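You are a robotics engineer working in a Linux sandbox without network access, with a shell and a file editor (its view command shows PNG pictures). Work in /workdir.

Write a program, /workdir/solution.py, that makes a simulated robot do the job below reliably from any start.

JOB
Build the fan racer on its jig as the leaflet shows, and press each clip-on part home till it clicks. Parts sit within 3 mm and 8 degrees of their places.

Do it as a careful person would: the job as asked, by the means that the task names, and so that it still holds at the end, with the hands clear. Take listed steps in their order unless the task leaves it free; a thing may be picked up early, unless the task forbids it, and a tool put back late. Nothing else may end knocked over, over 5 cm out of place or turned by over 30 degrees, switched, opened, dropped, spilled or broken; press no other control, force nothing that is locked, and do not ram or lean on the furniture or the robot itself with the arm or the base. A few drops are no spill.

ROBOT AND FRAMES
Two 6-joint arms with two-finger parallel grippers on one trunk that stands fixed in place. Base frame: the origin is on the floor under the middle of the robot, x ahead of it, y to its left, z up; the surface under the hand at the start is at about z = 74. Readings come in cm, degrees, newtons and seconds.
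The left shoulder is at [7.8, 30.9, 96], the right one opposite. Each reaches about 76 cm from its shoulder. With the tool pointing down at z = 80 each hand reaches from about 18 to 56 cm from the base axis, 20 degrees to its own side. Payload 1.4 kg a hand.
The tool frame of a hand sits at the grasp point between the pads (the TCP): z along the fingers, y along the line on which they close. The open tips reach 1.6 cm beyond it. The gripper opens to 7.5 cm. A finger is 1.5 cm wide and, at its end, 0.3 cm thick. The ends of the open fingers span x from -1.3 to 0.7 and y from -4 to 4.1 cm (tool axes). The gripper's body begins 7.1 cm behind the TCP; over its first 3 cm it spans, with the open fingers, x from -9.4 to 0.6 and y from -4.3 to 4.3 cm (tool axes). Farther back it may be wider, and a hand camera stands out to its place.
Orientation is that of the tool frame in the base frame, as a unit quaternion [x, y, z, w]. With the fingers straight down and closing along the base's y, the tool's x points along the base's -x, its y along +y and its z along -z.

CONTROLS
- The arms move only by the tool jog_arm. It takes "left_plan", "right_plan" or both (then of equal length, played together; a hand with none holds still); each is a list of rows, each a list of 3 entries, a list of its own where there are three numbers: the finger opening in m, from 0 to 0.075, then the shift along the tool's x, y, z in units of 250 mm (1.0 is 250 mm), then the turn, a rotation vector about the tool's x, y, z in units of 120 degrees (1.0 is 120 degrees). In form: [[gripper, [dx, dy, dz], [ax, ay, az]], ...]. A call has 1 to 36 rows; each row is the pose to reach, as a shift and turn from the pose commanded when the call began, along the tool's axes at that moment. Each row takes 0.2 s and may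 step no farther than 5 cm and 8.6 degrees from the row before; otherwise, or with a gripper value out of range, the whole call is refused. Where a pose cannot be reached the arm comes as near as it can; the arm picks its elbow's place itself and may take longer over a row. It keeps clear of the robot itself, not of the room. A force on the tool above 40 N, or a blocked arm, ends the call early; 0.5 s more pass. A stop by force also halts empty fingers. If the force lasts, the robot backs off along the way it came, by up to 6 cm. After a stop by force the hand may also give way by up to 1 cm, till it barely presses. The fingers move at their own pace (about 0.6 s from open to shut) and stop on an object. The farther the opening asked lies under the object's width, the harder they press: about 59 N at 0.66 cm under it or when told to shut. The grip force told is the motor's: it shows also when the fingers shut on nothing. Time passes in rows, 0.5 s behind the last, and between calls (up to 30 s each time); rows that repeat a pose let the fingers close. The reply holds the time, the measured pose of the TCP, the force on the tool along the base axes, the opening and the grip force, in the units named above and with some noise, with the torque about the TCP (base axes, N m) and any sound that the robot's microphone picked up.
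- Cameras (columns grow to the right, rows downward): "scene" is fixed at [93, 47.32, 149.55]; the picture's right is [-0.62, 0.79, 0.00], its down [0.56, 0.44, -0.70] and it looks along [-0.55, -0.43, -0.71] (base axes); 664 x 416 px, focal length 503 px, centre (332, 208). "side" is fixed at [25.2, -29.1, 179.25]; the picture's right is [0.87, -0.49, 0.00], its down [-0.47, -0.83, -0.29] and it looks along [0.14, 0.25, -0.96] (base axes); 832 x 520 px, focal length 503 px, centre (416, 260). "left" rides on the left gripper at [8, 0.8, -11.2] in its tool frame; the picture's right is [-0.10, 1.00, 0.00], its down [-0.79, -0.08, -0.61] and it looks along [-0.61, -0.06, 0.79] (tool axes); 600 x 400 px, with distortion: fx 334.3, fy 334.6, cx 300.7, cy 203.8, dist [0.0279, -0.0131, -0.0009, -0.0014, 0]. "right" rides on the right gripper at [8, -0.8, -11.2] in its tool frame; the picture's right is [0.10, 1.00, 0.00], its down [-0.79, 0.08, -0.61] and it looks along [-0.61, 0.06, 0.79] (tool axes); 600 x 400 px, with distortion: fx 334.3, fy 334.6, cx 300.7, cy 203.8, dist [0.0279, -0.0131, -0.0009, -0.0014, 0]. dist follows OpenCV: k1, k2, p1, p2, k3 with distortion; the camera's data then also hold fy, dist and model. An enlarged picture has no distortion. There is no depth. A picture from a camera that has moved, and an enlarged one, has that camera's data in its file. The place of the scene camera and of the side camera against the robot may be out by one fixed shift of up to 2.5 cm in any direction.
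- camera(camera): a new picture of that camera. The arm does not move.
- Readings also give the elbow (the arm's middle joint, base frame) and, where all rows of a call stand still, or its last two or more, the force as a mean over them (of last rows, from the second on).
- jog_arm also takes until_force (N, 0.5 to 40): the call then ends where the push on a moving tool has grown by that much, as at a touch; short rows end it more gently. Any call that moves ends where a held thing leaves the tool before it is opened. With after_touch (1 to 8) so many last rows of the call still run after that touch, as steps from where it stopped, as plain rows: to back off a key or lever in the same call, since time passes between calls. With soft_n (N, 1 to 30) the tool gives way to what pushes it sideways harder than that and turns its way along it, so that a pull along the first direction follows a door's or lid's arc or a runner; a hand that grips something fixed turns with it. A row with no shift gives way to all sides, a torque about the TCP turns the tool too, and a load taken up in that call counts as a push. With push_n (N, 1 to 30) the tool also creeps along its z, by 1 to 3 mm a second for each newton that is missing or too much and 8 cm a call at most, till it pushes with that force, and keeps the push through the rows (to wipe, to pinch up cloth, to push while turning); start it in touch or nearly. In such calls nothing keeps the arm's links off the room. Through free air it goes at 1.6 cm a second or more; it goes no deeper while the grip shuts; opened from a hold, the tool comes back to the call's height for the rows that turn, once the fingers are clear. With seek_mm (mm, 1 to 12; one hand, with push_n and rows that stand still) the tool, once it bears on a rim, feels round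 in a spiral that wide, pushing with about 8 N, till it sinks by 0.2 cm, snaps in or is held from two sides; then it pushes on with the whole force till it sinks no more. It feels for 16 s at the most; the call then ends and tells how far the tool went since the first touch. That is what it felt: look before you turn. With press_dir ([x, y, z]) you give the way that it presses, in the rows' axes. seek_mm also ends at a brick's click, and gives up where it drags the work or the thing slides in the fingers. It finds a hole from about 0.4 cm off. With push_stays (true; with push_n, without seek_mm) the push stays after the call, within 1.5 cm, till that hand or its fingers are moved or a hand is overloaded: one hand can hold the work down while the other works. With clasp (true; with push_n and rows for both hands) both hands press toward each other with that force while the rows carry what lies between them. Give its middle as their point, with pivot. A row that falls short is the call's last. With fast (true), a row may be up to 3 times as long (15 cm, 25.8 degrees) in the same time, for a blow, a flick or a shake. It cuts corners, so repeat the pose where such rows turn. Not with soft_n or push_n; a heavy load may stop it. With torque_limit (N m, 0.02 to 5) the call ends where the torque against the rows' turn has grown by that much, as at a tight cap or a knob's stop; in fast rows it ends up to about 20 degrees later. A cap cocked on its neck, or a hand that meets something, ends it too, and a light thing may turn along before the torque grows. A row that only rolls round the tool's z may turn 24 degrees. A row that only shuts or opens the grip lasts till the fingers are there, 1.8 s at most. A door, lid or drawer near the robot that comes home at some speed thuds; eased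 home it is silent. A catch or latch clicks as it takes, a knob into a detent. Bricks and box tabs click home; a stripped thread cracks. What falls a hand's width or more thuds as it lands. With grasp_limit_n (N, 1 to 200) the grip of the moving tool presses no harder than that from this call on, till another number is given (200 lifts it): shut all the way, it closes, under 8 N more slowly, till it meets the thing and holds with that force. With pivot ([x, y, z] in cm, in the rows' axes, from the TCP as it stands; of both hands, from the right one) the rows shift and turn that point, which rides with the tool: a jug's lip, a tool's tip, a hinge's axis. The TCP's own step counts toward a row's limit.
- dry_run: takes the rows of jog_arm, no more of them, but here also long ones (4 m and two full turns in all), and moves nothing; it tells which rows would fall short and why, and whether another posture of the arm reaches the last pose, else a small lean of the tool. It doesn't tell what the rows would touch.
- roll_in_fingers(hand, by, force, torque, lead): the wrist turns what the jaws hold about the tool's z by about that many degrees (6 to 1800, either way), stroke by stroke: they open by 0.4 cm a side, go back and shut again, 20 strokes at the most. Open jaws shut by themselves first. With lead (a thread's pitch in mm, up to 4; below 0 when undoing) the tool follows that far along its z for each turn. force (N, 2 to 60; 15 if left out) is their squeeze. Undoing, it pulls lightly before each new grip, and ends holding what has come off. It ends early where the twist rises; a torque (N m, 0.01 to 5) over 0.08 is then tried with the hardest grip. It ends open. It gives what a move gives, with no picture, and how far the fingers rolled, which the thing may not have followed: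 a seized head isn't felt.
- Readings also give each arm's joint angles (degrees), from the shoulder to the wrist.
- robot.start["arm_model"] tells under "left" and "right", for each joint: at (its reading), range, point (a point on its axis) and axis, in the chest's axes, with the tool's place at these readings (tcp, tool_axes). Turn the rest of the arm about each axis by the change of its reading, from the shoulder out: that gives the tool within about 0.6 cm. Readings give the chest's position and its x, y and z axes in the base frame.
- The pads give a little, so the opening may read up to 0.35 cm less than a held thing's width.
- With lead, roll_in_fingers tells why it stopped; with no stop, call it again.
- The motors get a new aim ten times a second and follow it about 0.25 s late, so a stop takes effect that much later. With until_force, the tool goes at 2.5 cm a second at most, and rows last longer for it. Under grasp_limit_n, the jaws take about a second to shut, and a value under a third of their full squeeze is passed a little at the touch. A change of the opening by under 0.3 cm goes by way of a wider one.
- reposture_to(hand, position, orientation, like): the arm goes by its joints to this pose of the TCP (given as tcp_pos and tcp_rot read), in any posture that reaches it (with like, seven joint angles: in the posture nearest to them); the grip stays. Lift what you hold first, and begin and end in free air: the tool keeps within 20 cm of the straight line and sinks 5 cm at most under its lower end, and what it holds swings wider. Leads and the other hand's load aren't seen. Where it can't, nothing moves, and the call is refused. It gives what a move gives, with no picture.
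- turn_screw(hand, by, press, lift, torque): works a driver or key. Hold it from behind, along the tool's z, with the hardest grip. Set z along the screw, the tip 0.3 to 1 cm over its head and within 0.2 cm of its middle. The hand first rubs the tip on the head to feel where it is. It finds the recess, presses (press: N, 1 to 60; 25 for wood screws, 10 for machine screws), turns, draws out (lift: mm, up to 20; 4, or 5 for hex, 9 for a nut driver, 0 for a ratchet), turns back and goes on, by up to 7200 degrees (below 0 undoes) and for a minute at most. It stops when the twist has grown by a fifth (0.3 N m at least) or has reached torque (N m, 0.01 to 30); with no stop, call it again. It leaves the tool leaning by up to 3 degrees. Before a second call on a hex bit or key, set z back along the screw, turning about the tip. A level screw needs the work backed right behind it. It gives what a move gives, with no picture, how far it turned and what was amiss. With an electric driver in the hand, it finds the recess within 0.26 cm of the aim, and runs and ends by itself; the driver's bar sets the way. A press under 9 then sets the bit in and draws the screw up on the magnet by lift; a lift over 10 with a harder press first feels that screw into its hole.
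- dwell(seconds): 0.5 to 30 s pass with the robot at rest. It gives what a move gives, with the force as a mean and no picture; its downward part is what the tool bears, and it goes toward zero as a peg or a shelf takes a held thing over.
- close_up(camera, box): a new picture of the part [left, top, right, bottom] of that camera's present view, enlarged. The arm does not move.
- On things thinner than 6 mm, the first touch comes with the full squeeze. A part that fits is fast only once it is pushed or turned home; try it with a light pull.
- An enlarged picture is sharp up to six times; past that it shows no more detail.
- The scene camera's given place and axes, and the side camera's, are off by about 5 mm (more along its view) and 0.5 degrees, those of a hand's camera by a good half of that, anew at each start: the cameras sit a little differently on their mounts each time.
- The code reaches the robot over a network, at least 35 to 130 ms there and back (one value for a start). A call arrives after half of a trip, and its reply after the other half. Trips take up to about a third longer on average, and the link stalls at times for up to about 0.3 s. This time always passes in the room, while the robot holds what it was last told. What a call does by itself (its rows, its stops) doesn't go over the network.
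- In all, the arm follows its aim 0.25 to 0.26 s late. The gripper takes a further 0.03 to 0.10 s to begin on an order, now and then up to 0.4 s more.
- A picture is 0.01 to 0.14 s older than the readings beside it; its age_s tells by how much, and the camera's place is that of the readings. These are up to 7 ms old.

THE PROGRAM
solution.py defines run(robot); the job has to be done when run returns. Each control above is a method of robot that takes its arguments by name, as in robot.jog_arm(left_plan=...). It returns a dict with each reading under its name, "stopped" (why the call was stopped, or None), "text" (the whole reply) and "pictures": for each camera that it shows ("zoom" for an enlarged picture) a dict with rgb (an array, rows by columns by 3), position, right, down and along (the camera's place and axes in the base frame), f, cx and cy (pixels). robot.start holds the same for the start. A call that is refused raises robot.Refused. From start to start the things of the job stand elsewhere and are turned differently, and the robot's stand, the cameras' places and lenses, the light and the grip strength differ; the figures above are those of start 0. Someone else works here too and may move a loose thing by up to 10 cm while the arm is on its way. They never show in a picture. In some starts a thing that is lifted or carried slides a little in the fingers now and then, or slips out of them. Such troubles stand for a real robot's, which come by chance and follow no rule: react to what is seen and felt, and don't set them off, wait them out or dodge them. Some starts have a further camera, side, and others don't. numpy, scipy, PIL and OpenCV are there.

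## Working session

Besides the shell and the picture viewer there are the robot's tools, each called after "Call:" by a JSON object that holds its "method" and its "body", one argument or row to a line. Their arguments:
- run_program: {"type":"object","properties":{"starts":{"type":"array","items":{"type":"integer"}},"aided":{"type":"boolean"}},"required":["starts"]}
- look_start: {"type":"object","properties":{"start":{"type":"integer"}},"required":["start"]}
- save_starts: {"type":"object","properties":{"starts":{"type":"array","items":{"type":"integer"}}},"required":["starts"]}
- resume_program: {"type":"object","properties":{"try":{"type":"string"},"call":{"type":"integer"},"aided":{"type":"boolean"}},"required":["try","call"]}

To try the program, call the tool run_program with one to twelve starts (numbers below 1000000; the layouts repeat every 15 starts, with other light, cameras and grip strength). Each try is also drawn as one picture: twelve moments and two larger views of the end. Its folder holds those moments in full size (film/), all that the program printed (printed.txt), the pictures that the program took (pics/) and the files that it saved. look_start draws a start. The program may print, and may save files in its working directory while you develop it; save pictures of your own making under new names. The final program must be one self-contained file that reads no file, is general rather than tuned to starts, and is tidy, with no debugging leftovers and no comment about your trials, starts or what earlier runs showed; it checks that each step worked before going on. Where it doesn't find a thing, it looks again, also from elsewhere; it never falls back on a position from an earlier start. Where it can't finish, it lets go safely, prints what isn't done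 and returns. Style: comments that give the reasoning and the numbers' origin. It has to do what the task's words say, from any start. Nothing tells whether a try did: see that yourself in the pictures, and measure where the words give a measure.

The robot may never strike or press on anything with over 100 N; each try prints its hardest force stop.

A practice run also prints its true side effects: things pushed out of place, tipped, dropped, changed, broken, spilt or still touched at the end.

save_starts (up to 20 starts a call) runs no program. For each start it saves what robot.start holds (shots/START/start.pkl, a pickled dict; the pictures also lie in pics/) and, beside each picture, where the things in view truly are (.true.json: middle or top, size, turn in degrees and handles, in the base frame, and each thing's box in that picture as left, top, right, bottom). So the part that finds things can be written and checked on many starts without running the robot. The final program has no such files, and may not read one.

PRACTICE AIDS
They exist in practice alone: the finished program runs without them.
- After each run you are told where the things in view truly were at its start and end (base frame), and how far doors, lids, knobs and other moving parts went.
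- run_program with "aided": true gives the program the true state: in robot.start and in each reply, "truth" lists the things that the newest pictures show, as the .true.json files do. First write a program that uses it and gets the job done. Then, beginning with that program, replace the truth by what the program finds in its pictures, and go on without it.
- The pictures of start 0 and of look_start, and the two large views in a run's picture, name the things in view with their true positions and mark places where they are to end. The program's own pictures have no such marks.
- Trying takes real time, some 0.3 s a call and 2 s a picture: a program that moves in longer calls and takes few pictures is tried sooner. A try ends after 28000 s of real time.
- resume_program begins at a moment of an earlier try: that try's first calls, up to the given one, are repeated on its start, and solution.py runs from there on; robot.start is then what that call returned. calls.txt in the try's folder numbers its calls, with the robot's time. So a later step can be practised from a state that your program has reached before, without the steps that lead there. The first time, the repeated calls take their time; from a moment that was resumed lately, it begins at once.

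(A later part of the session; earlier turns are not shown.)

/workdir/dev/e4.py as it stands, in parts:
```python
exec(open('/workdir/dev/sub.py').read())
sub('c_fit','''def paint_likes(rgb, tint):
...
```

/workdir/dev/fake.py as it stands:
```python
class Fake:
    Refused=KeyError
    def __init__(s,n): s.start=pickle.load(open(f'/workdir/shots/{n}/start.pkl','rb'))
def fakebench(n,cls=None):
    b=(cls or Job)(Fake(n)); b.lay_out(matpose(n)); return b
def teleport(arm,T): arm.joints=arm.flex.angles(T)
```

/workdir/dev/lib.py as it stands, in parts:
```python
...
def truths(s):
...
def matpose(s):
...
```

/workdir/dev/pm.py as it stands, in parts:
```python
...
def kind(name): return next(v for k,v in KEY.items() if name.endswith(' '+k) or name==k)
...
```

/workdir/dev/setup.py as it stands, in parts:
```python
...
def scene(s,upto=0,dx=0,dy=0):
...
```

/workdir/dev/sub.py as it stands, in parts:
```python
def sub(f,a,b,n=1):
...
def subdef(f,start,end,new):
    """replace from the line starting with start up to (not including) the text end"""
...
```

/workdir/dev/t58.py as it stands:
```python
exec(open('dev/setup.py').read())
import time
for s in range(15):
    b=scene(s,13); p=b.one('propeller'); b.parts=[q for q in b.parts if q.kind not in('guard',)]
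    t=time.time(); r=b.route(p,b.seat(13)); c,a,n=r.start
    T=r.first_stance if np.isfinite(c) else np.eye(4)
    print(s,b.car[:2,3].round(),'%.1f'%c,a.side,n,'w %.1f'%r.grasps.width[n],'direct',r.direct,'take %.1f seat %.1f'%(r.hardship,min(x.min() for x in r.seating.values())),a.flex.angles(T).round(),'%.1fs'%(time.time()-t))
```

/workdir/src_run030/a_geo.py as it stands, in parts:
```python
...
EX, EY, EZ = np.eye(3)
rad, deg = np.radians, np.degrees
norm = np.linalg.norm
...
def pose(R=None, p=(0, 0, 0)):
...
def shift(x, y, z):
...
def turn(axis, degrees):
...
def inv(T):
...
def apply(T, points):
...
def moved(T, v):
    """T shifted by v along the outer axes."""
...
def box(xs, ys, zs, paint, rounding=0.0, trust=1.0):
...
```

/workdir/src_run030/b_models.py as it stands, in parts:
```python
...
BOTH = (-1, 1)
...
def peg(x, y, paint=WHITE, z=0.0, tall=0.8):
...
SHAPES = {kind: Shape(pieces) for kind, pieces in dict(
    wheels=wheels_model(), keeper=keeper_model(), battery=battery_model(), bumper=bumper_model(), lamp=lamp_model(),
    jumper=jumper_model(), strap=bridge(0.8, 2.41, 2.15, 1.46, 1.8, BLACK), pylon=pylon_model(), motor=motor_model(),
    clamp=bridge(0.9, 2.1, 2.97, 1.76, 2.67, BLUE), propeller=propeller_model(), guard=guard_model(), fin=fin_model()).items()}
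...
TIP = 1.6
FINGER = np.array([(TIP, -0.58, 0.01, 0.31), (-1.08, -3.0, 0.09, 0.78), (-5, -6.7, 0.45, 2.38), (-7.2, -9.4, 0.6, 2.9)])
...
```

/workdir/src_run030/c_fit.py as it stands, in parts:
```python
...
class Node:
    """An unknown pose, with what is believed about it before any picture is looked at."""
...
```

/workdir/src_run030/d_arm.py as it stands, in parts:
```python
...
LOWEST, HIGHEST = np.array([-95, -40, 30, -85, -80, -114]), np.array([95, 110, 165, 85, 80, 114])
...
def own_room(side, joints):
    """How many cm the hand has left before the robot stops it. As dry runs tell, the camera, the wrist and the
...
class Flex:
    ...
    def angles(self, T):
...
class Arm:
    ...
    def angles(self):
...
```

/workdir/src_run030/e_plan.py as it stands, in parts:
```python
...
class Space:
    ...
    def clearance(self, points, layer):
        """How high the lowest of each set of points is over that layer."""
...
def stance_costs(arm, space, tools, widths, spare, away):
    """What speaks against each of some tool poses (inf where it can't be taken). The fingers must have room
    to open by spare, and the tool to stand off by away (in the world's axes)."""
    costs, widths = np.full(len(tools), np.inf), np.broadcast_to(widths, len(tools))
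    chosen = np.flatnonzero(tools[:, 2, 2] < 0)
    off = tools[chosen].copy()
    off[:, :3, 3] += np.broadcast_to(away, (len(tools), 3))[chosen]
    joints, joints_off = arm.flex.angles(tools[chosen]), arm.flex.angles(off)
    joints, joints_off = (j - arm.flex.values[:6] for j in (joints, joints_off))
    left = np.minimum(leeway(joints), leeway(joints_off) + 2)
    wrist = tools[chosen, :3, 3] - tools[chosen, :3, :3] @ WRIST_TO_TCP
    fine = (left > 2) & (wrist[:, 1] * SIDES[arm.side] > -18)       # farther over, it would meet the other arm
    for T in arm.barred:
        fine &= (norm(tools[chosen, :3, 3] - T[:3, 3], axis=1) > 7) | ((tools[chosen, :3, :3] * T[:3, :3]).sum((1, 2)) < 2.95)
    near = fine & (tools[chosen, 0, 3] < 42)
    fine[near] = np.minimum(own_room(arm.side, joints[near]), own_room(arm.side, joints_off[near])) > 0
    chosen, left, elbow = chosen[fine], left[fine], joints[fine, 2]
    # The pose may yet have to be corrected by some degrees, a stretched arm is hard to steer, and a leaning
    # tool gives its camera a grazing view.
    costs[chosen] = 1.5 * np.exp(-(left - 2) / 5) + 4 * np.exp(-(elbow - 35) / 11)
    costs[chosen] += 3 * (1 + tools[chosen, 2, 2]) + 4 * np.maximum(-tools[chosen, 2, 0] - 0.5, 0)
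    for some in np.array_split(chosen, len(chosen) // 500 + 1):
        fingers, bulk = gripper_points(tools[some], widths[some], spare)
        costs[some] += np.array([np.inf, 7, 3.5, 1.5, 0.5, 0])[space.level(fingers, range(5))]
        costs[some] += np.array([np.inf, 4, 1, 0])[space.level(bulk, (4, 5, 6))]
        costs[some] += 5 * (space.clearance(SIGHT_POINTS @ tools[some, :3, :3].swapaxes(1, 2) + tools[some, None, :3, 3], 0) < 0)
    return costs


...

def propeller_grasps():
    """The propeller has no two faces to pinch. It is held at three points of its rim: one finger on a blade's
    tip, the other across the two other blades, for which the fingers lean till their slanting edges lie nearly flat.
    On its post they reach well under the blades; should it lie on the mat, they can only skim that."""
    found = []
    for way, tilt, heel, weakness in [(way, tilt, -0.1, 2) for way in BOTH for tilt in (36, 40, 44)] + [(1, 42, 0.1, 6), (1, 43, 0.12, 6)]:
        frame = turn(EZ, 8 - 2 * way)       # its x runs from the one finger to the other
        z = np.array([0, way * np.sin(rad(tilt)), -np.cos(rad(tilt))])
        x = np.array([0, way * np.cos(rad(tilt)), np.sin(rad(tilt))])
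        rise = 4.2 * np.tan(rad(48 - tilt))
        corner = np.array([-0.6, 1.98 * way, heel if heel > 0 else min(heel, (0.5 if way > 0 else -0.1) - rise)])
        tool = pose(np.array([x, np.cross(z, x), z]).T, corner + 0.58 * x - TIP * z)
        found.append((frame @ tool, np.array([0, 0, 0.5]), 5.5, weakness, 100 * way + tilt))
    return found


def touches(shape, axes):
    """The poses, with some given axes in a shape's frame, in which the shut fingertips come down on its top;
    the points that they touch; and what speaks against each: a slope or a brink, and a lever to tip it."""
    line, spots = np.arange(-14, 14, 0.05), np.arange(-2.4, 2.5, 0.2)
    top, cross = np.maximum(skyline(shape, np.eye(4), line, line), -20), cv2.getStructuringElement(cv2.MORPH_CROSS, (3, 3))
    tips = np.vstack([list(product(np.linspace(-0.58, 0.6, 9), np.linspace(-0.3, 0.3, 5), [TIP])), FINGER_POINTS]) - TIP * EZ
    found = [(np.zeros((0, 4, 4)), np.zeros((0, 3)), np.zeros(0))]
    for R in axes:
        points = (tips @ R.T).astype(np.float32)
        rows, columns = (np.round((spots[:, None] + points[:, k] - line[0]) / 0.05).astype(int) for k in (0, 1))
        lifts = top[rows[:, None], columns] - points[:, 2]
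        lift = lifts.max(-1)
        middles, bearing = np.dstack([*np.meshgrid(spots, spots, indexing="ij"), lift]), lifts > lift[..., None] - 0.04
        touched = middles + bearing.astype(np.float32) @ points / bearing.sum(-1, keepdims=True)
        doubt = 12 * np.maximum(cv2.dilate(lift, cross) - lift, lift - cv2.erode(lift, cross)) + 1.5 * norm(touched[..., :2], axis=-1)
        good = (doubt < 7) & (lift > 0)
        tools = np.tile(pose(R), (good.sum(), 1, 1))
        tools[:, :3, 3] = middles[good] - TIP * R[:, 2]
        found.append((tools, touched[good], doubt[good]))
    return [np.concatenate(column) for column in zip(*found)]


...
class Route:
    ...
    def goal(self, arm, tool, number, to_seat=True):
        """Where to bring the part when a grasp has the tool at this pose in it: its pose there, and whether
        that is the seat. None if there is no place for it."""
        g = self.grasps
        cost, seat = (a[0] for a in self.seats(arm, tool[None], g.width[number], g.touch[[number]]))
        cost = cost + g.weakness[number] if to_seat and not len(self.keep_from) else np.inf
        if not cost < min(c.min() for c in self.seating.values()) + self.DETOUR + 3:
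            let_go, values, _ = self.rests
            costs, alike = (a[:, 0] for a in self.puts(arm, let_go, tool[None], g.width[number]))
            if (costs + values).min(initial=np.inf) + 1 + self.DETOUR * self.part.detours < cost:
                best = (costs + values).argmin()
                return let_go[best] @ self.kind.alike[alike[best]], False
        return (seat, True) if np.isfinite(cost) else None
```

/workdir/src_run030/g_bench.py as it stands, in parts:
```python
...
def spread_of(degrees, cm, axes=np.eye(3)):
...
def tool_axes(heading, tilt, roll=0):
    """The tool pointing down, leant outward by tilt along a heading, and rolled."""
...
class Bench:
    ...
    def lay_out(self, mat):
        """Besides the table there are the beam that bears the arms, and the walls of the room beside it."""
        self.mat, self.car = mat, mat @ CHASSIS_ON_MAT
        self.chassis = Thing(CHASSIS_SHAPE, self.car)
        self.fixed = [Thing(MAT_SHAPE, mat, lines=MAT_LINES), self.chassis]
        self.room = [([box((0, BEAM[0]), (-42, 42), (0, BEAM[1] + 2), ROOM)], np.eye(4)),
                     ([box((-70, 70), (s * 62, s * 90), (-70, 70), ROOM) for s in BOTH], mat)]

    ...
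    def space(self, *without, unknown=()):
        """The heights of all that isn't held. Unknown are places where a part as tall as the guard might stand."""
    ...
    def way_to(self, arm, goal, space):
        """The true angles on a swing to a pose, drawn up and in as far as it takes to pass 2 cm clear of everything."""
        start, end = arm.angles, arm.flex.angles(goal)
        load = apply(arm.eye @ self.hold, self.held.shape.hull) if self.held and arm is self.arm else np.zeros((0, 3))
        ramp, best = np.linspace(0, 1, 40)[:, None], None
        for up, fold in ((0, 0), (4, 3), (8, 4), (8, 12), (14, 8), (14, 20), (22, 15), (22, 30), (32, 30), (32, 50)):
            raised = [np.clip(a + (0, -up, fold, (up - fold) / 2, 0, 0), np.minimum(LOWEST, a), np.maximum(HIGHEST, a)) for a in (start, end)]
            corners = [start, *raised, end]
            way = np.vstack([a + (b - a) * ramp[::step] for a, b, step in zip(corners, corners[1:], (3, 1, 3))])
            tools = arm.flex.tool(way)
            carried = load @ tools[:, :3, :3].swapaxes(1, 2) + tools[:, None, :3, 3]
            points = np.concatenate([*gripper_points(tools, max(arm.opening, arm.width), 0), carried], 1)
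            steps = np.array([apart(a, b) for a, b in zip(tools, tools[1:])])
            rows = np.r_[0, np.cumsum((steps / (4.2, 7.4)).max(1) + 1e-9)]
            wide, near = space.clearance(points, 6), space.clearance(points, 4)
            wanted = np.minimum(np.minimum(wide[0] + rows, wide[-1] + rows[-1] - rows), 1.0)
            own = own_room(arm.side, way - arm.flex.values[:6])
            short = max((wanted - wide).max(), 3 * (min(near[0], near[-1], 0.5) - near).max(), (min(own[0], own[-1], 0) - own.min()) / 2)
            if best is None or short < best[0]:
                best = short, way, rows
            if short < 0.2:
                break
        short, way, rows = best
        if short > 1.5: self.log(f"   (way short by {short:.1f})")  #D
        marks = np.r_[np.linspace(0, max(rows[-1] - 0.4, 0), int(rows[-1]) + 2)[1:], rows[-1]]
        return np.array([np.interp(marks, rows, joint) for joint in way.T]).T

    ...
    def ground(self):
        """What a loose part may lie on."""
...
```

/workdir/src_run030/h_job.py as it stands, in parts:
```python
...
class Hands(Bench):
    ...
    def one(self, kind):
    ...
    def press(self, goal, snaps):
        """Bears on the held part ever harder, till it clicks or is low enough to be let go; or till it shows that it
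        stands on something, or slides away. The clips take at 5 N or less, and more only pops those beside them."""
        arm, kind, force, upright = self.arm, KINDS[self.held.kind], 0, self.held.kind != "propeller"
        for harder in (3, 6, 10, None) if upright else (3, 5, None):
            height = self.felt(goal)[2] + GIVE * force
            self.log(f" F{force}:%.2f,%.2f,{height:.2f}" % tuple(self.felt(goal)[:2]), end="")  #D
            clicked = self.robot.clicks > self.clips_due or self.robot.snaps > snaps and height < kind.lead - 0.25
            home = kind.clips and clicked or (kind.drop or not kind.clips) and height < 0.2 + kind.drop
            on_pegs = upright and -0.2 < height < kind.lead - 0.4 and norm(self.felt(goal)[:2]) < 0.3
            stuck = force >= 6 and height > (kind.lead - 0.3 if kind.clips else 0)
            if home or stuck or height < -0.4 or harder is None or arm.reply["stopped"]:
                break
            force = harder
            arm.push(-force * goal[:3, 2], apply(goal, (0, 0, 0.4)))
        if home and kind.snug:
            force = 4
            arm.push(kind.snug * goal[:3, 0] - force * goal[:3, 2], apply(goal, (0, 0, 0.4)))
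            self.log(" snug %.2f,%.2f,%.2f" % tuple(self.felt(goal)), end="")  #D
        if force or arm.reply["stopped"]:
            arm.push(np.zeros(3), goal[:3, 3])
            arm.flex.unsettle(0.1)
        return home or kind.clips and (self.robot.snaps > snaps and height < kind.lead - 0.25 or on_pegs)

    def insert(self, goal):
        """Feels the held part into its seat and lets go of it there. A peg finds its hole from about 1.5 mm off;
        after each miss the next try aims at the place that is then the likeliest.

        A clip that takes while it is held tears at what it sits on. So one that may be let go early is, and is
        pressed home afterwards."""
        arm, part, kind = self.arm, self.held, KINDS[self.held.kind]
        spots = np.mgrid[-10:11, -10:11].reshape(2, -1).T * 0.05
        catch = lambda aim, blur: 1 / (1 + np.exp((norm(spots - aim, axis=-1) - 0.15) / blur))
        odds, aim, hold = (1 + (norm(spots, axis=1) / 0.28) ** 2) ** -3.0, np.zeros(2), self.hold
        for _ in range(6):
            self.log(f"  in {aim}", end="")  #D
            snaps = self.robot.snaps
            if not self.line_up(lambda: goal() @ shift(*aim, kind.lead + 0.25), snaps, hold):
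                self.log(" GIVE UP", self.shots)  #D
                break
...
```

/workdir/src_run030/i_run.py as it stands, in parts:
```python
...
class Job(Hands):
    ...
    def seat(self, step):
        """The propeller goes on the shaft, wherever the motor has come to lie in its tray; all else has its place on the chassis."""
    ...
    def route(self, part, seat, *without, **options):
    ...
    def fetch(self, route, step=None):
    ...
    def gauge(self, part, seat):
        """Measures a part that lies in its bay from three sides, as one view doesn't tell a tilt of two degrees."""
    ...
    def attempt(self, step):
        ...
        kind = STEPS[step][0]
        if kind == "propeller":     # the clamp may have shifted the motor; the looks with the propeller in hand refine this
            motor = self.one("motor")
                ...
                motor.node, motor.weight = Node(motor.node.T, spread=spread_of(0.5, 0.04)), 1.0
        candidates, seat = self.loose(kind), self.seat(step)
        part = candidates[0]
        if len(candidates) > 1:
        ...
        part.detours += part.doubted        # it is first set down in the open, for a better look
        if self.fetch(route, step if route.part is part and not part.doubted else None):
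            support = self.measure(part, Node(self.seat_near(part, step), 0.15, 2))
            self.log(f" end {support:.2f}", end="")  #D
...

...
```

View /workdir/dev/v.png

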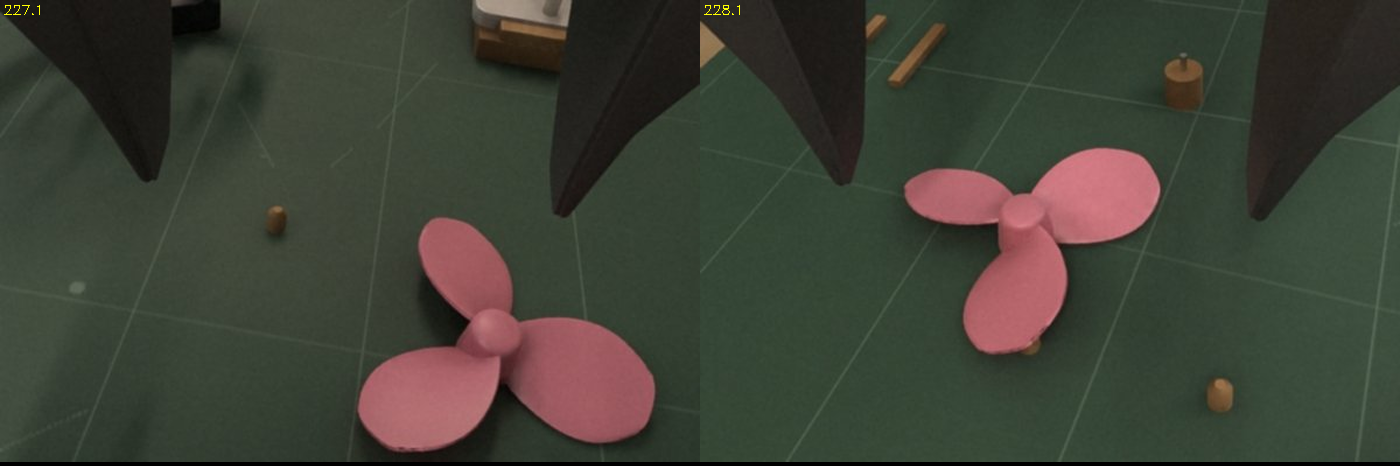

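```bash
cd /workdir && awk '/^STEP 14/{p=1} p' runs/030_start51/log.txt | cut -c1-420 | head -14; sed -n '/^class Search/,/^class Verdict/p' src/f_find.py; python3 - <<'EOF'
exec(open('dev/lib.py').read())
for s in (0,3,7):
    for t in truths(s):
        if 'guard' in t['name'] or 'fin' in t['name']: print(s,t['name'],apply(inv(matpose(s)),t['centre']),t['yaw'],t['tilt'])
EOF
```

```text
STEP 14 fin t=1746 cpu=425
 inspect fin 2 views sup 0.54 margin 0.33 at [-4.5  4.   0.6] tilt 95 221
 take left cost 32.6 w 3.28/5.6 weak 6.8 tilt 11   (astray 1.80) [-33.  73.  29.  84. -11. -73.] [ 0.1  1.5 -1.2  0.7 -0.3 -0.6]
 [0.74 0.04 2] [0.78 0.05 2] g3.23/14 g3.2/57 off 0.16 sup 0.72 in hand 0.4,1.2,-0.7° 0.04,0.00,-0.03 224
 h0.61 open +1.21 jump 0.02,-0.02,-0.03 set down at [-6. -3.  1.] tilt 97 sup 0.73 2.9,-0.4,-0.7° -0.25,0.01,-0.01 226
 inspect fin 2 views sup 0.59 margin 0.35 at [-5.   0.5  0.6] tilt 95 228
 take left cost 28.4 w 3.28/5.6 weak 7.4 tilt 17 [0.69 0.04 1] [0.74 0.03 1] g3.26/12 g3.2/55 off 0.18 sup 0.74 in hand -0.1,1.1,1.3° -0.00,0.20,-0.14 231
 h0.58 open +1.21 jump 0.21,0.12,-0.02   (unlocked 0.00/0 0.00/0 doubt 0.7) 233
 set down at [-10.  31.   0.] tilt 0 sup 0.66 0.1,-0.1,4.6° 0.11,-0.00,0.03 233
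 take left cost 8.5 w 0.20/2.5 weak 1.0 tilt 6   (way short by 2.6)
 <SHORT row 4 (row 4: the arm would meet the robot's body; short by 0.4 cm and 6.0 degrees [-55.  15. 154.  -7.  72. -64.] >   (astray 6.73) [-55.  15. 154.  -7.  72. -64.] True
   (way short by 3.2)
 <SHORT row 2 (row 2: the arm would meet the robot's body; short by 1.4 cm and 4.0 degrees [-55.  15. 155.  -7.  72. -64.] >   (astray 6.77) [-55.  15. 155.  -7.  72. -64.] True
 TROUBLE the left arm doesn't get where it is sent 233
class Search:
    """Tries a shape in many poses on a patch, and breeds those that the clues speak for."""

    def __init__(self, kind, clues, patch, ground, rng):
        self.kind, self.ground, self.rng = KINDS[kind], ground, rng
        self.shape = shape = SHAPES[kind]
        self.point, count = patch.mean(0), 900
        self.clues = best_clues(clues, self.point, min(shape.radius, 3), 4)
        self.merit, self.share, self.poses = -np.inf, -1, []
        if not self.clues:
            return
        # Most parts stand upright or lean a little; some lie on another side.
        poses = np.where(rng.random((count, 1, 1)) < 0.6, np.eye(4), rng.choice(CUBE, count))
        poses = self.turned(poses, rng.normal(0, 0.35, (count, 3)) * (rng.random((count, 1)) < 0.4))
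        poses = self.turned(poses, rng.uniform(-np.pi, np.pi, (count, 1)) * EZ)
        middles, paints, _ = shape.skin
        anchors = (rng.choice(middles[paints == self.kind.paint], count) - shape.middle) * rng.random((count, 1)) ** 0.5 + shape.middle
        poses[:, :3, 3] = rng.choice(patch, count) - (poses[:, :3, :3] @ anchors[..., None])[..., 0]
        poses = self.rested(poses)
        for blur, kept, step, rounds in ((0.4, 30, 1.0, 3), (0.25, 12, 0.45, 4), (0.15, 5, 0.2, 5)):
            self.judges = [clue.judge(shape, self.point, blur) for clue in self.clues]
            poses = self.distinct(poses, self.rate(poses)[0], kept)
            for _ in range(rounds):
                poses = self.bred(poses, step)
        merits, areas = self.rate(poses)
        self.poses, self.merit, self.share = poses[np.argsort(-merits)], merits.max(), merits.max() / areas[merits.argmax()]

    def rate(self, poses):
        """The clues' mean verdict, less a little for lying askew and for floating or sinking, and all for being off the table."""
        merit, area = np.mean([judge(poses) for judge in self.judges], 0)
        askew = np.minimum(np.arccos(np.clip(np.abs(poses[:, 2, :3]).max(1), 0, 1)) / 0.15, 1) + (poses[:, 2, 2] < 0.7)
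        off = self.ground.height(poses[:, :3, :3] @ self.shape.middle + poses[:, :3, 3]) < TABLE_Z - 1
        return merit - area * (0.015 * askew + 0.06 * np.minimum(np.abs(self.heights(poses)), 2) + off), area

    def heights(self, poses):
        points = np.vstack([self.shape.skin[0][::3], self.shape.hull[::len(self.shape.hull) // 50 + 1]])
        return self.ground.clearance(points @ poses[:, :3, :3].swapaxes(1, 2) + poses[:, None, :3, 3], 0)

    def rested(self, poses, which=1):
        poses[:, 2, 3] -= self.heights(poses) * which
        return poses

    def turned(self, poses, vectors):
        """Each pose turned about the shape's middle."""
        new = poses.copy()
        new[:, :3, :3] = Rotation.from_rotvec(vectors).as_matrix() @ poses[:, :3, :3]
        new[:, :3, 3] += (poses[:, :3, :3] - new[:, :3, :3]) @ self.shape.middle
        return new

    def distinct(self, poses, merits, count):
        poses, kept = poses[np.argsort(-merits)], []
        while len(poses) and len(kept) < count:
            kept.append(poses[0])
            poses = poses[norm((poses - poses[0])[:, :3], axis=(1, 2)) > 0.6]
        return np.array(kept)

    def bred(self, poses, step, brood=14):
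        young, rng = np.repeat(poses, brood, 0), self.rng
        size = step * rng.uniform(0.3, 1.3, (len(young), 1))
        size[::brood] = 0
        young = self.turned(young, rng.normal(0, 0.3, (len(young), 3)) * size * np.where(rng.random(size.shape) < 0.5, 1, EZ))
        young[:, :3, 3] += rng.normal(0, 0.5, (len(young), 3)) * size
        young = self.rested(young, (rng.random(len(young)) < 0.75) & (size[:, 0] > 0))
        return young[self.rate(young)[0].reshape(-1, brood).argmax(1) + brood * np.arange(len(poses))]

    def rivals(self):
        """The best pose, and those others that the colours can hardly tell from it: it may be the other way round."""
        best, about = self.poses[0], shift(*self.shape.middle)
        turned = np.vstack([self.poses, self.rested(best @ about @ CUBE @ inv(about))])
        for step in (0.3, 0.2):
            turned = self.bred(turned, step, 8)
        merits, areas = self.rate(turned)
        kept = []
        for k in np.argsort(-merits):
            if merits[k] > merits.max() - 0.13 * areas[k] and not any(self.kind.same(turned[k], T) for T in kept):
                kept.append(turned[k])
        return [self.kind.righted(T) for T in kept[:8]]


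class Verdict:
0 fan guard [ -0.48 -21.98   4.2 ] -90.0 0
0 tail fin [-10.18 -45.28  -0.7 ] 179.0 96
3 fan guard [ -0.48 -21.98   4.2 ] -90.0 0
3 tail fin [ -9.38 -12.08   3.7 ] -11.0 0
7 fan guard [ -0.48 -21.98   4.2 ] -90.0 0
7 tail fin [-2.48 -1.78  3.7 ] -74.0 0
```

```bash
cd /workdir && cat > /tmp/e1.py <<'EOF'
exec(open('/workdir/dev/sub.py').read())
subdef('e_plan','def propeller_grasps():','def touches(','''def propeller_grasps():
    """The propeller has no two faces to pinch, so it is held by its rim, from above whichever way up it lies.
    On its post the fingers reach well under the blades; should it lie on the mat, they can only skim that."""
    found = []

    def add(frame, way, tilt, heel, touch, width, weakness):
        """The frame's x runs from the one finger to the other, and the fingers lean about it toward their
        slanting edges. These end in the heel, and the heel and the touch are points in that frame."""
        lean = turn(EZ, 90 - 90 * way) @ turn(EX, tilt) @ pose(np.array([EY, EX, -EZ]).T)
        tool = shift(*heel) @ lean @ shift(0.58, 0, -TIP)
        for side in (np.eye(4), shift(0, 0, 1) @ turn(frame[:3, 0] if width > 3 else frame[:3, 1], 180)):
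            found.append((side @ frame @ tool, apply(side @ frame, touch), width, weakness, len(found)))

    # Firmest is one finger on a blade's tip and the other across the two other blades, its slanting edge nearly flat.
    for way, tilt in product(BOTH, (32, 36, 40, 44)):
        low = min(-0.1, (0.5 if way > 0 else -0.1) - 4.2 * np.tan(rad(48 - tilt)))
        add(turn(EZ, 8 - 2 * way), way, tilt, (-0.6, 1.98 * way, low), (0, 0, 0.5), 5.5, 2)
    for tilt, low in ((42, 0.1), (43, 0.12)):
        add(turn(EZ, 6), 1, tilt, (-0.6, 1.98, low), (0, 0, 0.5), 5.5, 6)
    # The two edges of one blade can be come at from many more sides.
    blade = turn(EZ, 63.3) @ shift(2, 0.175, 0.5) @ turn(EX, 17.7) @ turn(EZ, 90)
    for way, tilt in [(1, tilt) for tilt in range(-40, 41, 10)] + [(-1, tilt) for tilt in range(-70, -9, 10)]:
        add(blade, way, tilt, apply(turn(EZ, 90 - 90 * way) @ turn(EX, tilt), (0, -0.43, -0.7)), (0, 0, 0), 2.45, 5)
    # The tips of two blades stand highest over the mat.
    for way, (tilt, low) in product(BOTH, ((-12, 0.35), (0, 0.1), (12, 0.1))):
        add(turn(EZ, 35), way, tilt, (-0.1, 1.3 - 0.58 * way, low), (-0.1, 1.3, 0.5), 6.2, 7)
    return found


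''')
EOF
cat dev/sub.py; python3 /tmp/e1.py; cat > dev/t61.py <<'EOF'
exec(open('dev/lib.py').read())
import re
old=open('src_run030/e_plan.py').read(); ns=dict(globals()); exec(old[old.index('def propeller_grasps'):old.index('def touches')],ns)
O=ns['propeller_grasps'](); N=propeller_grasps(); print(len(N))
for o in O: print(min(np.abs(o[0]-n[0]).max() for n in N).round(3),end=' ')
print()
# penetration of fingers (opened by 0.25) into the propeller, and the gap when shut at width
S=SHAPES['propeller']
dense=[]
for p in S:
    w=np.random.default_rng(0).dirichlet(np.ones(len(p.corners))*.15,600); dense.append(w@p.corners); dense.append(p.corners)
dense=np.vstack(dense)
for k,(T,touch,w,weak,_) in enumerate(N):
    q=apply(inv(T),dense); back=np.interp(TIP-q[:,2],TIP-FINGER[:,0],FINGER[:,1]); ins=(q[:,2]<TIP)&(q[:,0]<0.6)&(q[:,0]>back)
    y=q[ins,1]; print(k,w,weak,'z',T[:3,2].round(2),'y range %.2f %.2f'%(y.min(),y.max()),'at',q[ins][y.argmin()][::2].round(1),q[ins][y.argmax()][::2].round(1))
EOF
python3 dev/t61.py
```

```text
def sub(f,a,b,n=1):
    p=f'/workdir/src/{f}.py'; s=open(p).read()
    assert s.count(a)>=1,(f,a)
    assert n==0 or s.count(a)==n,(f,a,s.count(a))
    open(p,'w').write(s.replace(a,b))
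def subdef(f,start,end,new):
    """replace from the line starting with start up to (not including) the text end"""
    p=f'/workdir/src/{f}.py'; s=open(p).read()
    i=s.index(start); j=s.index(end,i+len(start)) if end else len(s)
    open(p,'w').write(s[:i]+new+s[j:])
64
0.0 0.0 0.0 0.0 0.0 0.0 0.0 0.0 
0 5.5 2 z [ 0.09 -0.52 -0.85] y range -2.91 2.85 at [-3.  -1.6] [-1.  -0.9]
1 5.5 2 z [-0.09  0.52  0.85] y range -2.91 2.85 at [ 0.4 -0.3] [-1.6 -1. ]
2 5.5 2 z [ 0.1  -0.58 -0.81] y range -2.91 2.85 at [-2.9 -1.5] [-1.  -0.7]
3 5.5 2 z [-0.1   0.58  0.81] y range -2.91 2.85 at [0.3 0. ] [-1.6 -0.9]
4 5.5 2 z [ 0.11 -0.63 -0.77] y range -2.91 2.85 at [-2.9 -1.5] [-1.  -0.5]
5 5.5 2 z [-0.11  0.63  0.77] y range -2.91 2.85 at [0.2 0.3] [-1.6 -0.7]
6 5.5 2 z [ 0.12 -0.68 -0.72] y range -2.91 2.85 at [-2.9 -1.4] [-1.1 -0.3]
7 5.5 2 z [-0.12  0.68  0.72] y range -2.91 2.85 at [0.1 0.6] [-1.7 -0.5]
8 5.5 2 z [-0.06  0.53 -0.85] y range -2.82 2.92 at [-2.  -0.9] [-3.1 -1.7]
9 5.5 2 z [ 0.06 -0.53  0.85] y range -2.82 2.92 at [-1.2 -0.1] [-0.1  0.8]
10 5.5 2 z [-0.06  0.58 -0.81] y range -2.82 2.92 at [-2.  -0.7] [-3.1 -1.6]
11 5.5 2 z [ 0.06 -0.58  0.81] y range -2.82 2.92 at [-1.3  0.1] [-0.2  1.1]
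12 5.5 2 z [-0.07  0.64 -0.77] y range -2.82 2.92 at [-2.  -0.6] [-3.  -1.6]
13 5.5 2 z [ 0.07 -0.64  0.77] y range -2.82 2.92 at [-1.4  0.3] [-0.4  1.3]
14 5.5 2 z [-0.07  0.69 -0.72] y range -2.82 2.92 at [-1.9 -0.7] [-2.8 -1.8]
15 5.5 2 z [ 0.07 -0.69  0.72] y range -2.82 2.92 at [-1.3  0.3] [-0.4  1.3]
16 5.5 6 z [-0.07  0.67 -0.74] y range -2.82 2.92 at [-2.1 -0.5] [-3.1 -1.5]
17 5.5 6 z [ 0.07 -0.67  0.74] y range -2.82 2.92 at [-1.5  0.4] [-0.5  1.5]
18 5.5 6 z [-0.07  0.68 -0.73] y range -2.82 2.92 at [-2.1 -0.5] [-3.  -1.6]
19 5.5 6 z [ 0.07 -0.68  0.73] y range -2.82 2.92 at [-1.5  0.4] [-0.5  1.5]
20 2.45 5 z [ 0.08  0.68 -0.73] y range -2.53 1.24 at [ 0.6 -1.2] [-0.3  1. ]
21 2.45 5 z [0.5  0.47 0.73] y range -1.57 0.90 at [-0.4  1. ] [-0.4  0.9]
22 2.45 5 z [-0.01  0.56 -0.83] y range -1.24 1.24 at [-0.3  1. ] [-0.3  1. ]
23 2.45 5 z [0.46 0.33 0.83] y range -1.57 0.90 at [-0.4  0.9] [-0.4  0.9]
24 2.45 5 z [-0.1   0.43 -0.9 ] y range -1.24 1.24 at [-0.3  1. ] [-0.3  0.9]
25 2.45 5 z [0.41 0.18 0.9 ] y range -1.57 0.90 at [-0.4  0.9] [-0.4  0.9]
26 2.45 5 z [-0.19  0.29 -0.94] y range -1.24 1.24 at [-0.3  0.9] [-0.4  0.9]
27 2.45 5 z [0.35 0.02 0.94] y range -1.57 0.90 at [-0.4  0.9] [-0.4  0.8]
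28 2.45 5 z [-0.27  0.14 -0.95] y range -1.24 1.24 at [-0.4  0.9] [-0.4  0.9]
29 2.45 5 z [ 0.27 -0.14  0.95] y range -1.57 0.90 at [-0.4  0.8] [-0.4  0.8]
30 2.45 5 z [-0.35 -0.02 -0.94] y range -1.24 1.24 at [-0.3  0.9] [-0.3  0.8]
31 2.45 5 z [ 0.19 -0.29  0.94] y range -1.57 0.90 at [-0.3  0.8] [-0.3  0.7]
32 2.45 5 z [-0.41 -0.18 -0.9 ] y range -1.24 1.24 at [-0.3  0.8] [-0.3  0.8]
33 2.45 5 z [ 0.1  -0.43  0.9 ] y range -1.57 0.90 at [-0.3  0.8] [-0.3  0.7]
34 2.45 5 z [-0.46 -0.33 -0.83] y range -1.24 1.24 at [-0.3  0.8] [-0.3  0.8]
35 2.45 5 z [ 0.01 -0.56  0.83] y range -1.57 0.90 at [-0.3  0.7] [-0.3  0.7]
36 2.45 5 z [-0.5  -0.47 -0.73] y range -1.24 1.24 at [-0.3  0.8] [-0.3  0.8]
37 2.45 5 z [-0.08 -0.68  0.73] y range -1.57 0.90 at [-0.3  0.7] [-0.2  0.7]
38 2.45 5 z [-0.52 -0.79 -0.33] y range -1.24 1.24 at [-0.1  0.7] [-0.1  0.7]
39 2.45 5 z [-0.33 -0.89  0.33] y range -0.90 1.57 at [-0.2  0.7] [-0.2  0.7]
40 2.45 5 z [-0.52 -0.71 -0.48] y range -1.24 1.24 at [-0.1  0.7] [-0.   0.7]
41 2.45 5 z [-0.25 -0.84  0.48] y range -0.90 1.57 at [-0.2  0.7] [-0.1  0.7]
42 2.45 5 z [-0.52 -0.6  -0.61] y range -1.24 1.24 at [-0.   0.7] [-0.   0.8]
43 2.45 5 z [-0.17 -0.77  0.61] y range -0.90 1.57 at [-0.1  0.7] [-0.1  0.7]
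44 2.45 5 z [-0.5  -0.47 -0.73] y range -1.24 1.24 at [-0.   0.8] [0.  0.8]
45 2.45 5 z [-0.08 -0.68  0.73] y range -0.90 1.57 at [-0.1  0.7] [-0.   0.7]
46 2.45 5 z [-0.46 -0.33 -0.83] y range -1.24 1.24 at [0.  0.8] [0.  0.8]
47 2.45 5 z [ 0.01 -0.56  0.83] y range -0.90 1.57 at [-0.   0.7] [-0.   0.7]
48 2.45 5 z [-0.41 -0.18 -0.9 ] y range -1.24 1.24 at [0.  0.8] [0.  0.8]
49 2.45 5 z [ 0.1  -0.43  0.9 ] y range -0.90 1.57 at [-0.   0.7] [0.  0.8]
50 2.45 5 z [-0.35 -0.02 -0.94] y range -1.24 1.24 at [0.  0.8] [0.  0.9]
51 2.45 5 z [ 0.19 -0.29  0.94] y range -0.90 1.57 at [0.  0.7] [0.  0.8]
52 6.2 7 z [-0.12  0.17 -0.98] y range -3.19 3.15 at [-0.1  1.5] [0.  1.2]
53 6.2 7 z [ 0.12 -0.17  0.98] y range -1.00 0.96 at [0.3 1.6] [-1.   1.1]
54 6.2 7 z [ 0.  0. -1.] y range -3.19 3.15 at [-0.1  1.4] [0.1 1.1]
55 6.2 7 z [ 0. -0.  1.] y range -1.36 0.96 at [-0.6  1.6] [-0.9  0.8]
56 6.2 7 z [ 0.12 -0.17 -0.98] y range -3.19 3.15 at [-0.1  1.5] [0.2 1.2]
57 6.2 7 z [-0.12  0.17  0.98] y range -1.36 0.96 at [-0.5  1.6] [-0.7  0.8]
58 6.2 7 z [ 0.12 -0.17 -0.98] y range -3.15 3.19 at [-0.2  1.2] [0.1 1.5]
59 6.2 7 z [-0.12  0.17  0.98] y range -0.94 1.36 at [0.5 0.9] [0.6 1.6]
60 6.2 7 z [ 0.  0. -1.] y range -3.15 3.19 at [-0.1  1.1] [0.1 1.4]
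61 6.2 7 z [ 0. -0.  1.] y range -0.93 2.06 at [0.5 0.9] [-1.3  0.8]
62 6.2 7 z [-0.12  0.17 -0.98] y range -3.15 3.19 at [-0.   1.2] [0.1 1.5]
63 6.2 7 z [ 0.12 -0.17  0.98] y range -0.91 2.58 at [0.6 1.1] [-1.4  0.6]
```

```bash
cd /workdir && cat > /tmp/e2.py <<'EOF'
exec(open('/workdir/dev/sub.py').read())
sub('e_plan','''    found = []

    def add(frame''','''    found, over = [], shift(0, 0, 1) @ turn(turn(EZ, 7.6)[:3, 0], 180)     # turned over about a blade, only its hub differs

    def add(frame''')
sub('e_plan','''        for side in (np.eye(4), shift(0, 0, 1) @ turn(frame[:3, 0] if width > 3 else frame[:3, 1], 180)):
''','''        for side in (np.eye(4), over):
''')
sub('e_plan','range(-40, 41, 10)]','range(-30, 41, 10)]')
# a drop from a little higher, where the fingers reach under the part
sub('e_plan','''            let_go, values, _ = self.rests
''','''            let_go, values, _ = self.rests
            # Fingers that reach under the part have to let it fall a little way.
            let_go, values = np.vstack([let_go, shift(0, 0, 0.8) @ let_go]), np.r_[values, values + 30]
''')
sub('e_plan','''    near = fine & (tools[chosen, 0, 3] < 42)
    fine[near] = np.minimum(own_room(arm.side, joints[near]), own_room(arm.side, joints_off[near])) > 0
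    chosen, left, elbow = chosen[fine], left[fine], joints[fine, 2]
''','''    near, room = fine & (tools[chosen, 0, 3] < 42), np.full(len(chosen), 20.0)
    room[near] = np.minimum(own_room(arm.side, joints[near]), own_room(arm.side, joints_off[near]))
    fine &= room > 0.5
    chosen, left, elbow, room = chosen[fine], left[fine], joints[fine, 2], room[fine]
''')
sub('e_plan','''    # The pose may yet have to be corrected by some degrees, a stretched arm is hard to steer, and a leaning
    # tool gives its camera a grazing view.
    costs[chosen] = 1.5 * np.exp(-(left - 2) / 5) + 4 * np.exp(-(elbow - 35) / 11)
''','''    # The pose may yet have to be corrected by some degrees, a stretched arm is hard to steer, a folded one
    # hard to get clear of the robot again, and a leaning tool gives its camera a grazing view.
    costs[chosen] = 1.5 * np.exp(-(left - 2) / 5) + 4 * np.exp(-(elbow - 35) / 11) + 8 * np.exp(-room / 1.5)
''')
sub('g_bench','''        """The true angles on a swing to a pose, drawn up and in as far as it takes to pass 2 cm clear of everything."""''',
'''        """The true angles on a swing to a pose, drawn up and in as far as it takes to pass 2 cm clear of everything.
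        An elbow that is folded already may have to open instead, to keep the hand off the robot."""''')
sub('g_bench','''        for up, fold in ((0, 0), (4, 3), (8, 4), (8, 12), (14, 8), (14, 20), (22, 15), (22, 30), (32, 30), (32, 50)):
            raised = [np.clip(a + (0, -up, fold, (up - fold) / 2, 0, 0), np.minimum(LOWEST, a), np.maximum(HIGHEST, a)) for a in (start, end)]
''','''        lifts = ((0, 0), (4, 3), (8, 4), (8, 12), (14, 8), (14, 20), (22, 15), (22, 30), (32, 30), (32, 50))
        for tightest, (up, fold) in product((HIGHEST[2], 125), lifts):
            folds = [np.clip(tightest - a[2], -fold, fold) for a in (start, end)]
            raised = [np.clip(a + (0, -up, f, (up - f) / 2, 0, 0), np.minimum(LOWEST, a), np.maximum(HIGHEST, a))
                      for a, f in zip((start, end), folds)]
''')
sub('g_bench','''        """Besides the table there are the beam that bears the arms, and the walls of the room beside it."""''',
'''        """Besides the table there are the beam that bears the arms, the walls of the room beside it, and the
        pegs that the guard stands on till it is taken."""''')
sub('g_bench','''                     ([box((-70, 70), (s * 62, s * 90), (-70, 70), ROOM) for s in BOTH], mat)]''',
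'''                     ([box((-70, 70), (s * 62, s * 90), (-70, 70), ROOM) for s in BOTH], mat),
                     ([peg(2 * s - 0.48, -21.98, BOARD) for s in BOTH], mat)]''')
sub('h_job','''        odds, aim, hold = (1 + (norm(spots, axis=1) / 0.28) ** 2) ** -3.0, np.zeros(2), self.hold
        for _ in range(6):
''','''        bell = lambda off, wide: (1 + (off / wide) ** 2) ** -3.0
        odds, aim, hold, tries = bell(norm(spots, axis=1), 0.28), np.zeros(2), self.hold, 6
        if part.kind == "propeller":        # the motor has 2 mm of play to either side in its tray, and any touch may roll it
            _, aside, up = apply(inv(self.car) @ goal(), np.pad(spots, ((0, 0), (0, 1)))).T
            odds, tries = odds + 0.5 * bell(up - up.mean(), 0.2) / (1 + (aside / 0.33) ** 6), 12
        for _ in range(tries):
''')
sub('h_job','''            stuck = force >= 6 and height > (kind.lead - 0.3 if kind.clips else 0)
''','''            stuck = force >= (6 if upright else 3) and height > (kind.lead - 0.35 if kind.clips else 0)
'''.replace('0.35','0.3'))
subdef('i_run','''        if kind == "propeller":     # the clamp may''','''        candidates, seat =''','')
sub('i_run','''        if self.fetch(route, step if route.part is part and not part.doubted else None):
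''','''        seating = route.part is part and not part.doubted
        if seating and kind == "propeller" and route.direct:        # the clamp, or an earlier go, may have shifted the motor
            motor = self.one("motor")
            self.gauge(motor, self.seat(motor.step))
            motor.node, motor.weight = Node(motor.node.T, spread=spread_of(0.5, 0.04)), 1.0
        if self.fetch(route, step if seating else None):
''')
EOF
python3 /tmp/e2.py; rm -f /tmp/grasps_propeller.pkl; python3 dev/t61.py | awk 'NR%2==0' | cut -c1-90 | sed -n '2,40p' | awk '{print $1,$2,$3,$(NF-9),$(NF-8),$(NF-7),$(NF-6),$(NF-5),$(NF-4)}' | tr '\n' ';' | cut -c1-2500; echo; python3 dev/t58.py
```

```text
1 5.5 2 0.85] y range -2.94 2.81 at;3 5.5 2 y range -2.94 2.81 at [-3.;5 5.5 2 0.77] y range -2.94 2.81 at;7 5.5 2 0.72] y range -2.94 2.81 at;9 5.5 2 0.85] y range -2.84 2.89 at;11 5.5 2 y range -2.84 2.89 at [-1.4;13 5.5 2 0.77] y range -2.84 2.89 at;15 5.5 2 0.72] y range -2.84 2.89 at;17 5.5 6 0.74] y range -2.84 2.89 at;19 5.5 6 0.73] y range -2.84 2.89 at;21 2.45 5 0.83] y range -1.29 1.21 at;23 2.45 5 ] y range -1.29 1.21 at;25 2.45 5 0.94] y range -1.29 1.21 at;27 2.45 5 0.95] y range -1.29 1.21 at;29 2.45 5 y range -1.29 1.21 at [0.1;31 2.45 5 y range -1.29 1.21 at [0.1;33 2.45 5 0.83] y range -1.29 1.21 at;35 2.45 5 0.73] y range -1.29 1.21 at;37 2.45 5 0.33] y range -1.21 1.29 at;39 2.45 5 0.48] y range -1.21 1.29 at;41 2.45 5 0.61] y range -1.21 1.29 at;43 2.45 5 0.73] y range -1.21 1.29 at;45 2.45 5 y range -1.21 1.29 at [-0.1;47 2.45 5 y range -1.21 1.29 at [-0.1;49 2.45 5 y range -1.21 1.29 at [-0.1;51 6.2 7 0.98] y range -3.23 3.11 at;53 6.2 7 y range -3.23 3.11 at [-0.2;55 6.2 7 0.98] y range -3.23 3.11 at;57 6.2 7 0.98] y range -3.11 3.23 at;59 6.2 7 y range -3.11 3.23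 at [-0.2;61 6.2 7 0.98] y range -3.11 3.23 at;

0 [55.  0.] 7.7 right 6 w 5.5 direct True take 3.8 seat 3.8 [-18.  57.  89.  32.  44.  93.] 0.1s
1 [50. -5.] 8.0 right 10 w 5.5 direct True take 3.2 seat 4.0 [  6.  65.  67.  68. -30. -54.] 0.1s
2 [50.  0.] 7.7 right 6 w 5.5 direct True take 3.7 seat 3.8 [-20.  50. 104.  26.  44.  90.] 0.1s
3 [60.  0.] 8.0 right 6 w 5.5 direct True take 3.9 seat 3.9 [-16.  65.  71.  40.  44.  95.] 0.1s
4 [ 50. -10.] 7.7 right 6 w 5.5 direct True take 2.9 seat 3.8 [-33.  60.  83.  50.  43.  72.] 0.1s
5 [55.  5.] 7.9 right 6 w 5.5 direct True take 3.9 seat 3.8 [-11.  53.  96.  22.  43. 102.] 0.1s
6 [ 50. -10.] 7.7 right 6 w 5.5 direct True take 2.9 seat 3.8 [-33.  60.  83.  50.  43.  72.] 0.1s
7 [55.  0.] 7.7 right 6 w 5.5 direct True take 3.8 seat 3.8 [-18.  57.  89.  32.  44.  93.] 0.1s
8 [50.  0.] 7.7 right 6 w 5.5 direct True take 3.7 seat 3.8 [-20.  50. 104.  26.  44.  90.] 0.1s
9 [50. -5.] 7.7 right 6 w 5.5 direct True take 3.2 seat 3.8 [-27.  54.  95.  38.  44.  80.] 0.1s
10 [55.  5.] 15.7 right 48 w 2.5 direct True take 5.8 seat 3.8 [ 12.  42.  97.  24. -12. -25.] 0.1s
11 [ 60. -10.] 11.2 right 4 w 5.5 direct True take 6.7 seat 3.9 [-26.  78.  42.  65.  40.  82.] 0.1s
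12 [50.  5.] 8.8 right 6 w 5.5 direct True take 4.7 seat 3.8 [  25.   43.  122.    2.  -42. -110.] 0.1s
13 [50. -5.] 7.7 right 6 w 5.5 direct True take 3.2 seat 3.8 [-27.  54.  95.  38.  44.  80.] 0.1s
14 [55. -5.] 7.8 right 6 w 5.5 direct True take 3.8 seat 3.8 [-24.  61.  79.  44.  44.  84.] 0.1s
```

```bash
cd /workdir && cat > dev/t62.py <<'EOF'
exec(open('dev/setup.py').read())
import time
rng=np.random.default_rng(1)
for n in range(24):
    s=n%15; b=scene(s,13); p=b.one('propeller'); b.parts=[q for q in b.parts if q.kind not in('guard','fin')]
    xy=(rng.uniform(-10,8),rng.uniform(-34,-19)); T=b.mat@shift(*xy,0)@turn(EZ,rng.uniform(0,360))
    if n%3==2: T=T@shift(0,0,1)@turn(EX,180)
    p.node=Node(T)
    if b.ground().clearance(apply(T,p.shape.hull),0)<-.05: continue
    t=time.time(); r=b.route(p,b.seat(13)); c,a,k=r.start
    S=r.first_stance if np.isfinite(c) else np.eye(4); g=r.goal(a,r.grasps.tool[k],k) if np.isfinite(c) else None
    print(s,T[:2,3].round(),'up' if T[2,2]>0 else 'DOWN','%.1f'%c,a.side,k,'w %.1f'%r.grasps.width[k],'direct',r.direct,'take %.1f'%r.hardship,a.flex.angles(S).round(),g and (g[1],(g[0]@r.grasps.tool[k])[:3,2].round(1),round(g[0][2,2],1)),'%.1fs'%(time.time()-t))
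b=scene(6,14); a=b.arms[0]; a.joints=np.array([-55,15,154,-7,72,-64.]); b.arm=a
for goal in (moved(tool_axes(30,10),(29,44,101)),moved(tool_axes(0,6),(36,21,86))):
    w=b.way_to(a,goal,b.space()); print(own_room('left',w).round(1)); print(w[:5].round())
EOF
python3 dev/t62.py
```

```text
0 [ 50. -20.] up 22.1 right 54 w 6.2 direct True take 10.6 [ 2. 61. 63. 60. 11. 65.] (True, array([ 0.2,  1. , -0.1]), np.float64(0.0)) 0.2s
2 [ 50. -28.] DOWN 47.3 right 57 w 6.2 direct False take 10.6 [ 3. 45. 90. 33.  1. -5.] (False, array([ 0.2,  0.1, -1. ]), np.float64(-1.0)) 0.3s
3 [ 46. -23.] up 21.9 right 54 w 6.2 direct True take 10.5 [ 22.  54.  77.  55. -10. -57.] (True, array([ 0.2,  1. , -0.1]), np.float64(0.0)) 0.1s
4 [ 41. -32.] up 22.4 right 18 w 5.5 direct True take 10.5 [-24.  52. 101.  44.  40.  64.] (True, array([-0. ,  0.7, -0.7]), np.float64(0.0)) 0.1s
5 [ 49. -27.] DOWN 42.0 right 61 w 6.2 direct False take 10.5 [ 12.  55.  75.  55. -11. -62.] (False, array([ 1. ,  0.1, -0.2]), np.float64(-0.0)) 0.2s
6 [ 39. -40.] up 40.4 right 58 w 6.2 direct False take 10.5 [-18.  38. 105.  37.   0.   7.] (False, array([ 0.,  0., -1.]), np.float64(1.0)) 0.1s
7 [ 46. -27.] up 21.9 right 54 w 6.2 direct True take 10.5 [  18.   38.  109.   31.  -12. -100.] (True, array([ 0.2,  1. , -0.1]), np.float64(0.0)) 0.1s
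8 [ 53. -23.] DOWN 47.4 right 57 w 6.2 direct False take 10.6 [ 8. 51. 80. 38. -1.  4.] (False, array([ 0.2,  0.1, -1. ]), np.float64(-1.0)) 0.2s
9 [ 40. -37.] up 18.4 right 18 w 5.5 direct True take 10.3 [-31.  55.  95.  52.  38.  56.] (True, array([-0. ,  0.7, -0.7]), np.float64(0.0)) 0.1s
10 [ 50. -27.] up 19.0 right 18 w 5.5 direct True take 10.3 [-14.  57.  89.  38.  43.  84.] (True, array([ 0.1,  0.7, -0.7]), np.float64(0.0)) 0.1s
11 [ 59. -35.] DOWN inf left 0 w 5.5 direct True take inf [-109.  160.   25. -186.    0.  109.] None 0.1s
12 [ 36. -21.] up 21.9 right 54 w 6.2 direct True take 10.5 [  0.  34. 116.  34.  11.  69.] (True, array([ 0.2,  1. , -0.1]), np.float64(0.0)) 0.1s
13 [ 37. -29.] up 22.4 right 18 w 5.5 direct True take 10.5 [ 26.  44. 120.  28. -42. -73.] (True, array([-0. ,  0.7, -0.7]), np.float64(0.0)) 0.2s
0 [ 50. -26.] up 21.9 right 54 w 6.2 direct True take 10.6 [-7. 54. 78. 51. 12. 76.] (True, array([ 0.2,  1. , -0.1]), np.float64(0.0)) 0.1s
1 [ 38. -27.] up 40.4 right 58 w 6.2 direct False take 10.5 [ 11.  31. 117.  32.   0. -60.] (False, array([ 0.,  0., -1.]), np.float64(1.0)) 0.1s
2 [ 50. -31.] DOWN 47.3 right 57 w 6.2 direct False take 10.6 [-1. 44. 93. 32. -4. 20.] (False, array([ 0.2,  0.1, -1. ]), np.float64(-1.0)) 0.2s
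3 [ 49. -33.] up 22.0 right 54 w 6.2 direct True take 10.6 [  8.  56.  73.  56. -11. -65.] (True, array([ 0.2,  1. , -0.1]), np.float64(0.0)) 0.1s
4 [ 51. -31.] up 40.5 right 56 w 6.2 direct False take 10.6 [-1. 46. 88. 33. -1.  4.] (False, array([ 0.1,  0.2, -1. ]), np.float64(1.0)) 0.1s
5 [ 45. -29.] DOWN 41.9 right 61 w 6.2 direct False take 10.3 [-8. 46. 93. 45. 11. 70.] (False, array([ 1. ,  0.1, -0.2]), np.float64(-0.0)) 0.2s
6 [ 48. -31.] up 22.4 right 18 w 5.5 direct True take 10.5 [-20.  56.  90.  40.  43.  80.] (True, array([-0. ,  0.7, -0.7]), np.float64(0.0)) 0.1s
7 [ 44. -24.] up 21.8 right 54 w 6.2 direct True take 10.5 [-4. 49. 87. 50. 11. 61.] (True, array([ 0.2,  1. , -0.1]), np.float64(0.0)) 0.2s
8 [ 53. -32.] DOWN 47.4 right 57 w 6.2 direct False take 10.6 [-2. 50. 81. 37. -3. 14.] (False, array([ 0.2,  0.1, -1. ]), np.float64(-1.0)) 0.2s
[ 0.8  2.   3.3  4.5  5.7  6.8  8.4 10.   9.2  8.3  7.2  6.8]
[[-49.  14. 150.  -1.  67. -59.]
 [-43.  13. 146.   4.  62. -55.]
 [-36.  12. 141.  11.  56. -50.]
 [-29.  11. 137.  17.  50. -45.]
 [-22.   9. 132.  24.  44. -39.]]
[-0.1  0.1  0.4  0.9  1.5  2.2  3.1  4.   5.3  7.   8.8  9.7]
[[-52.  15. 151.  -3.  67. -60.]
 [-49.  16. 147.   1.  61. -56.]
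 [-46.  16. 144.   5.  55. -52.]
 [-42.  16. 140.  10.  49. -48.]
 [-39.  16. 136.  14.  43. -44.]]
```

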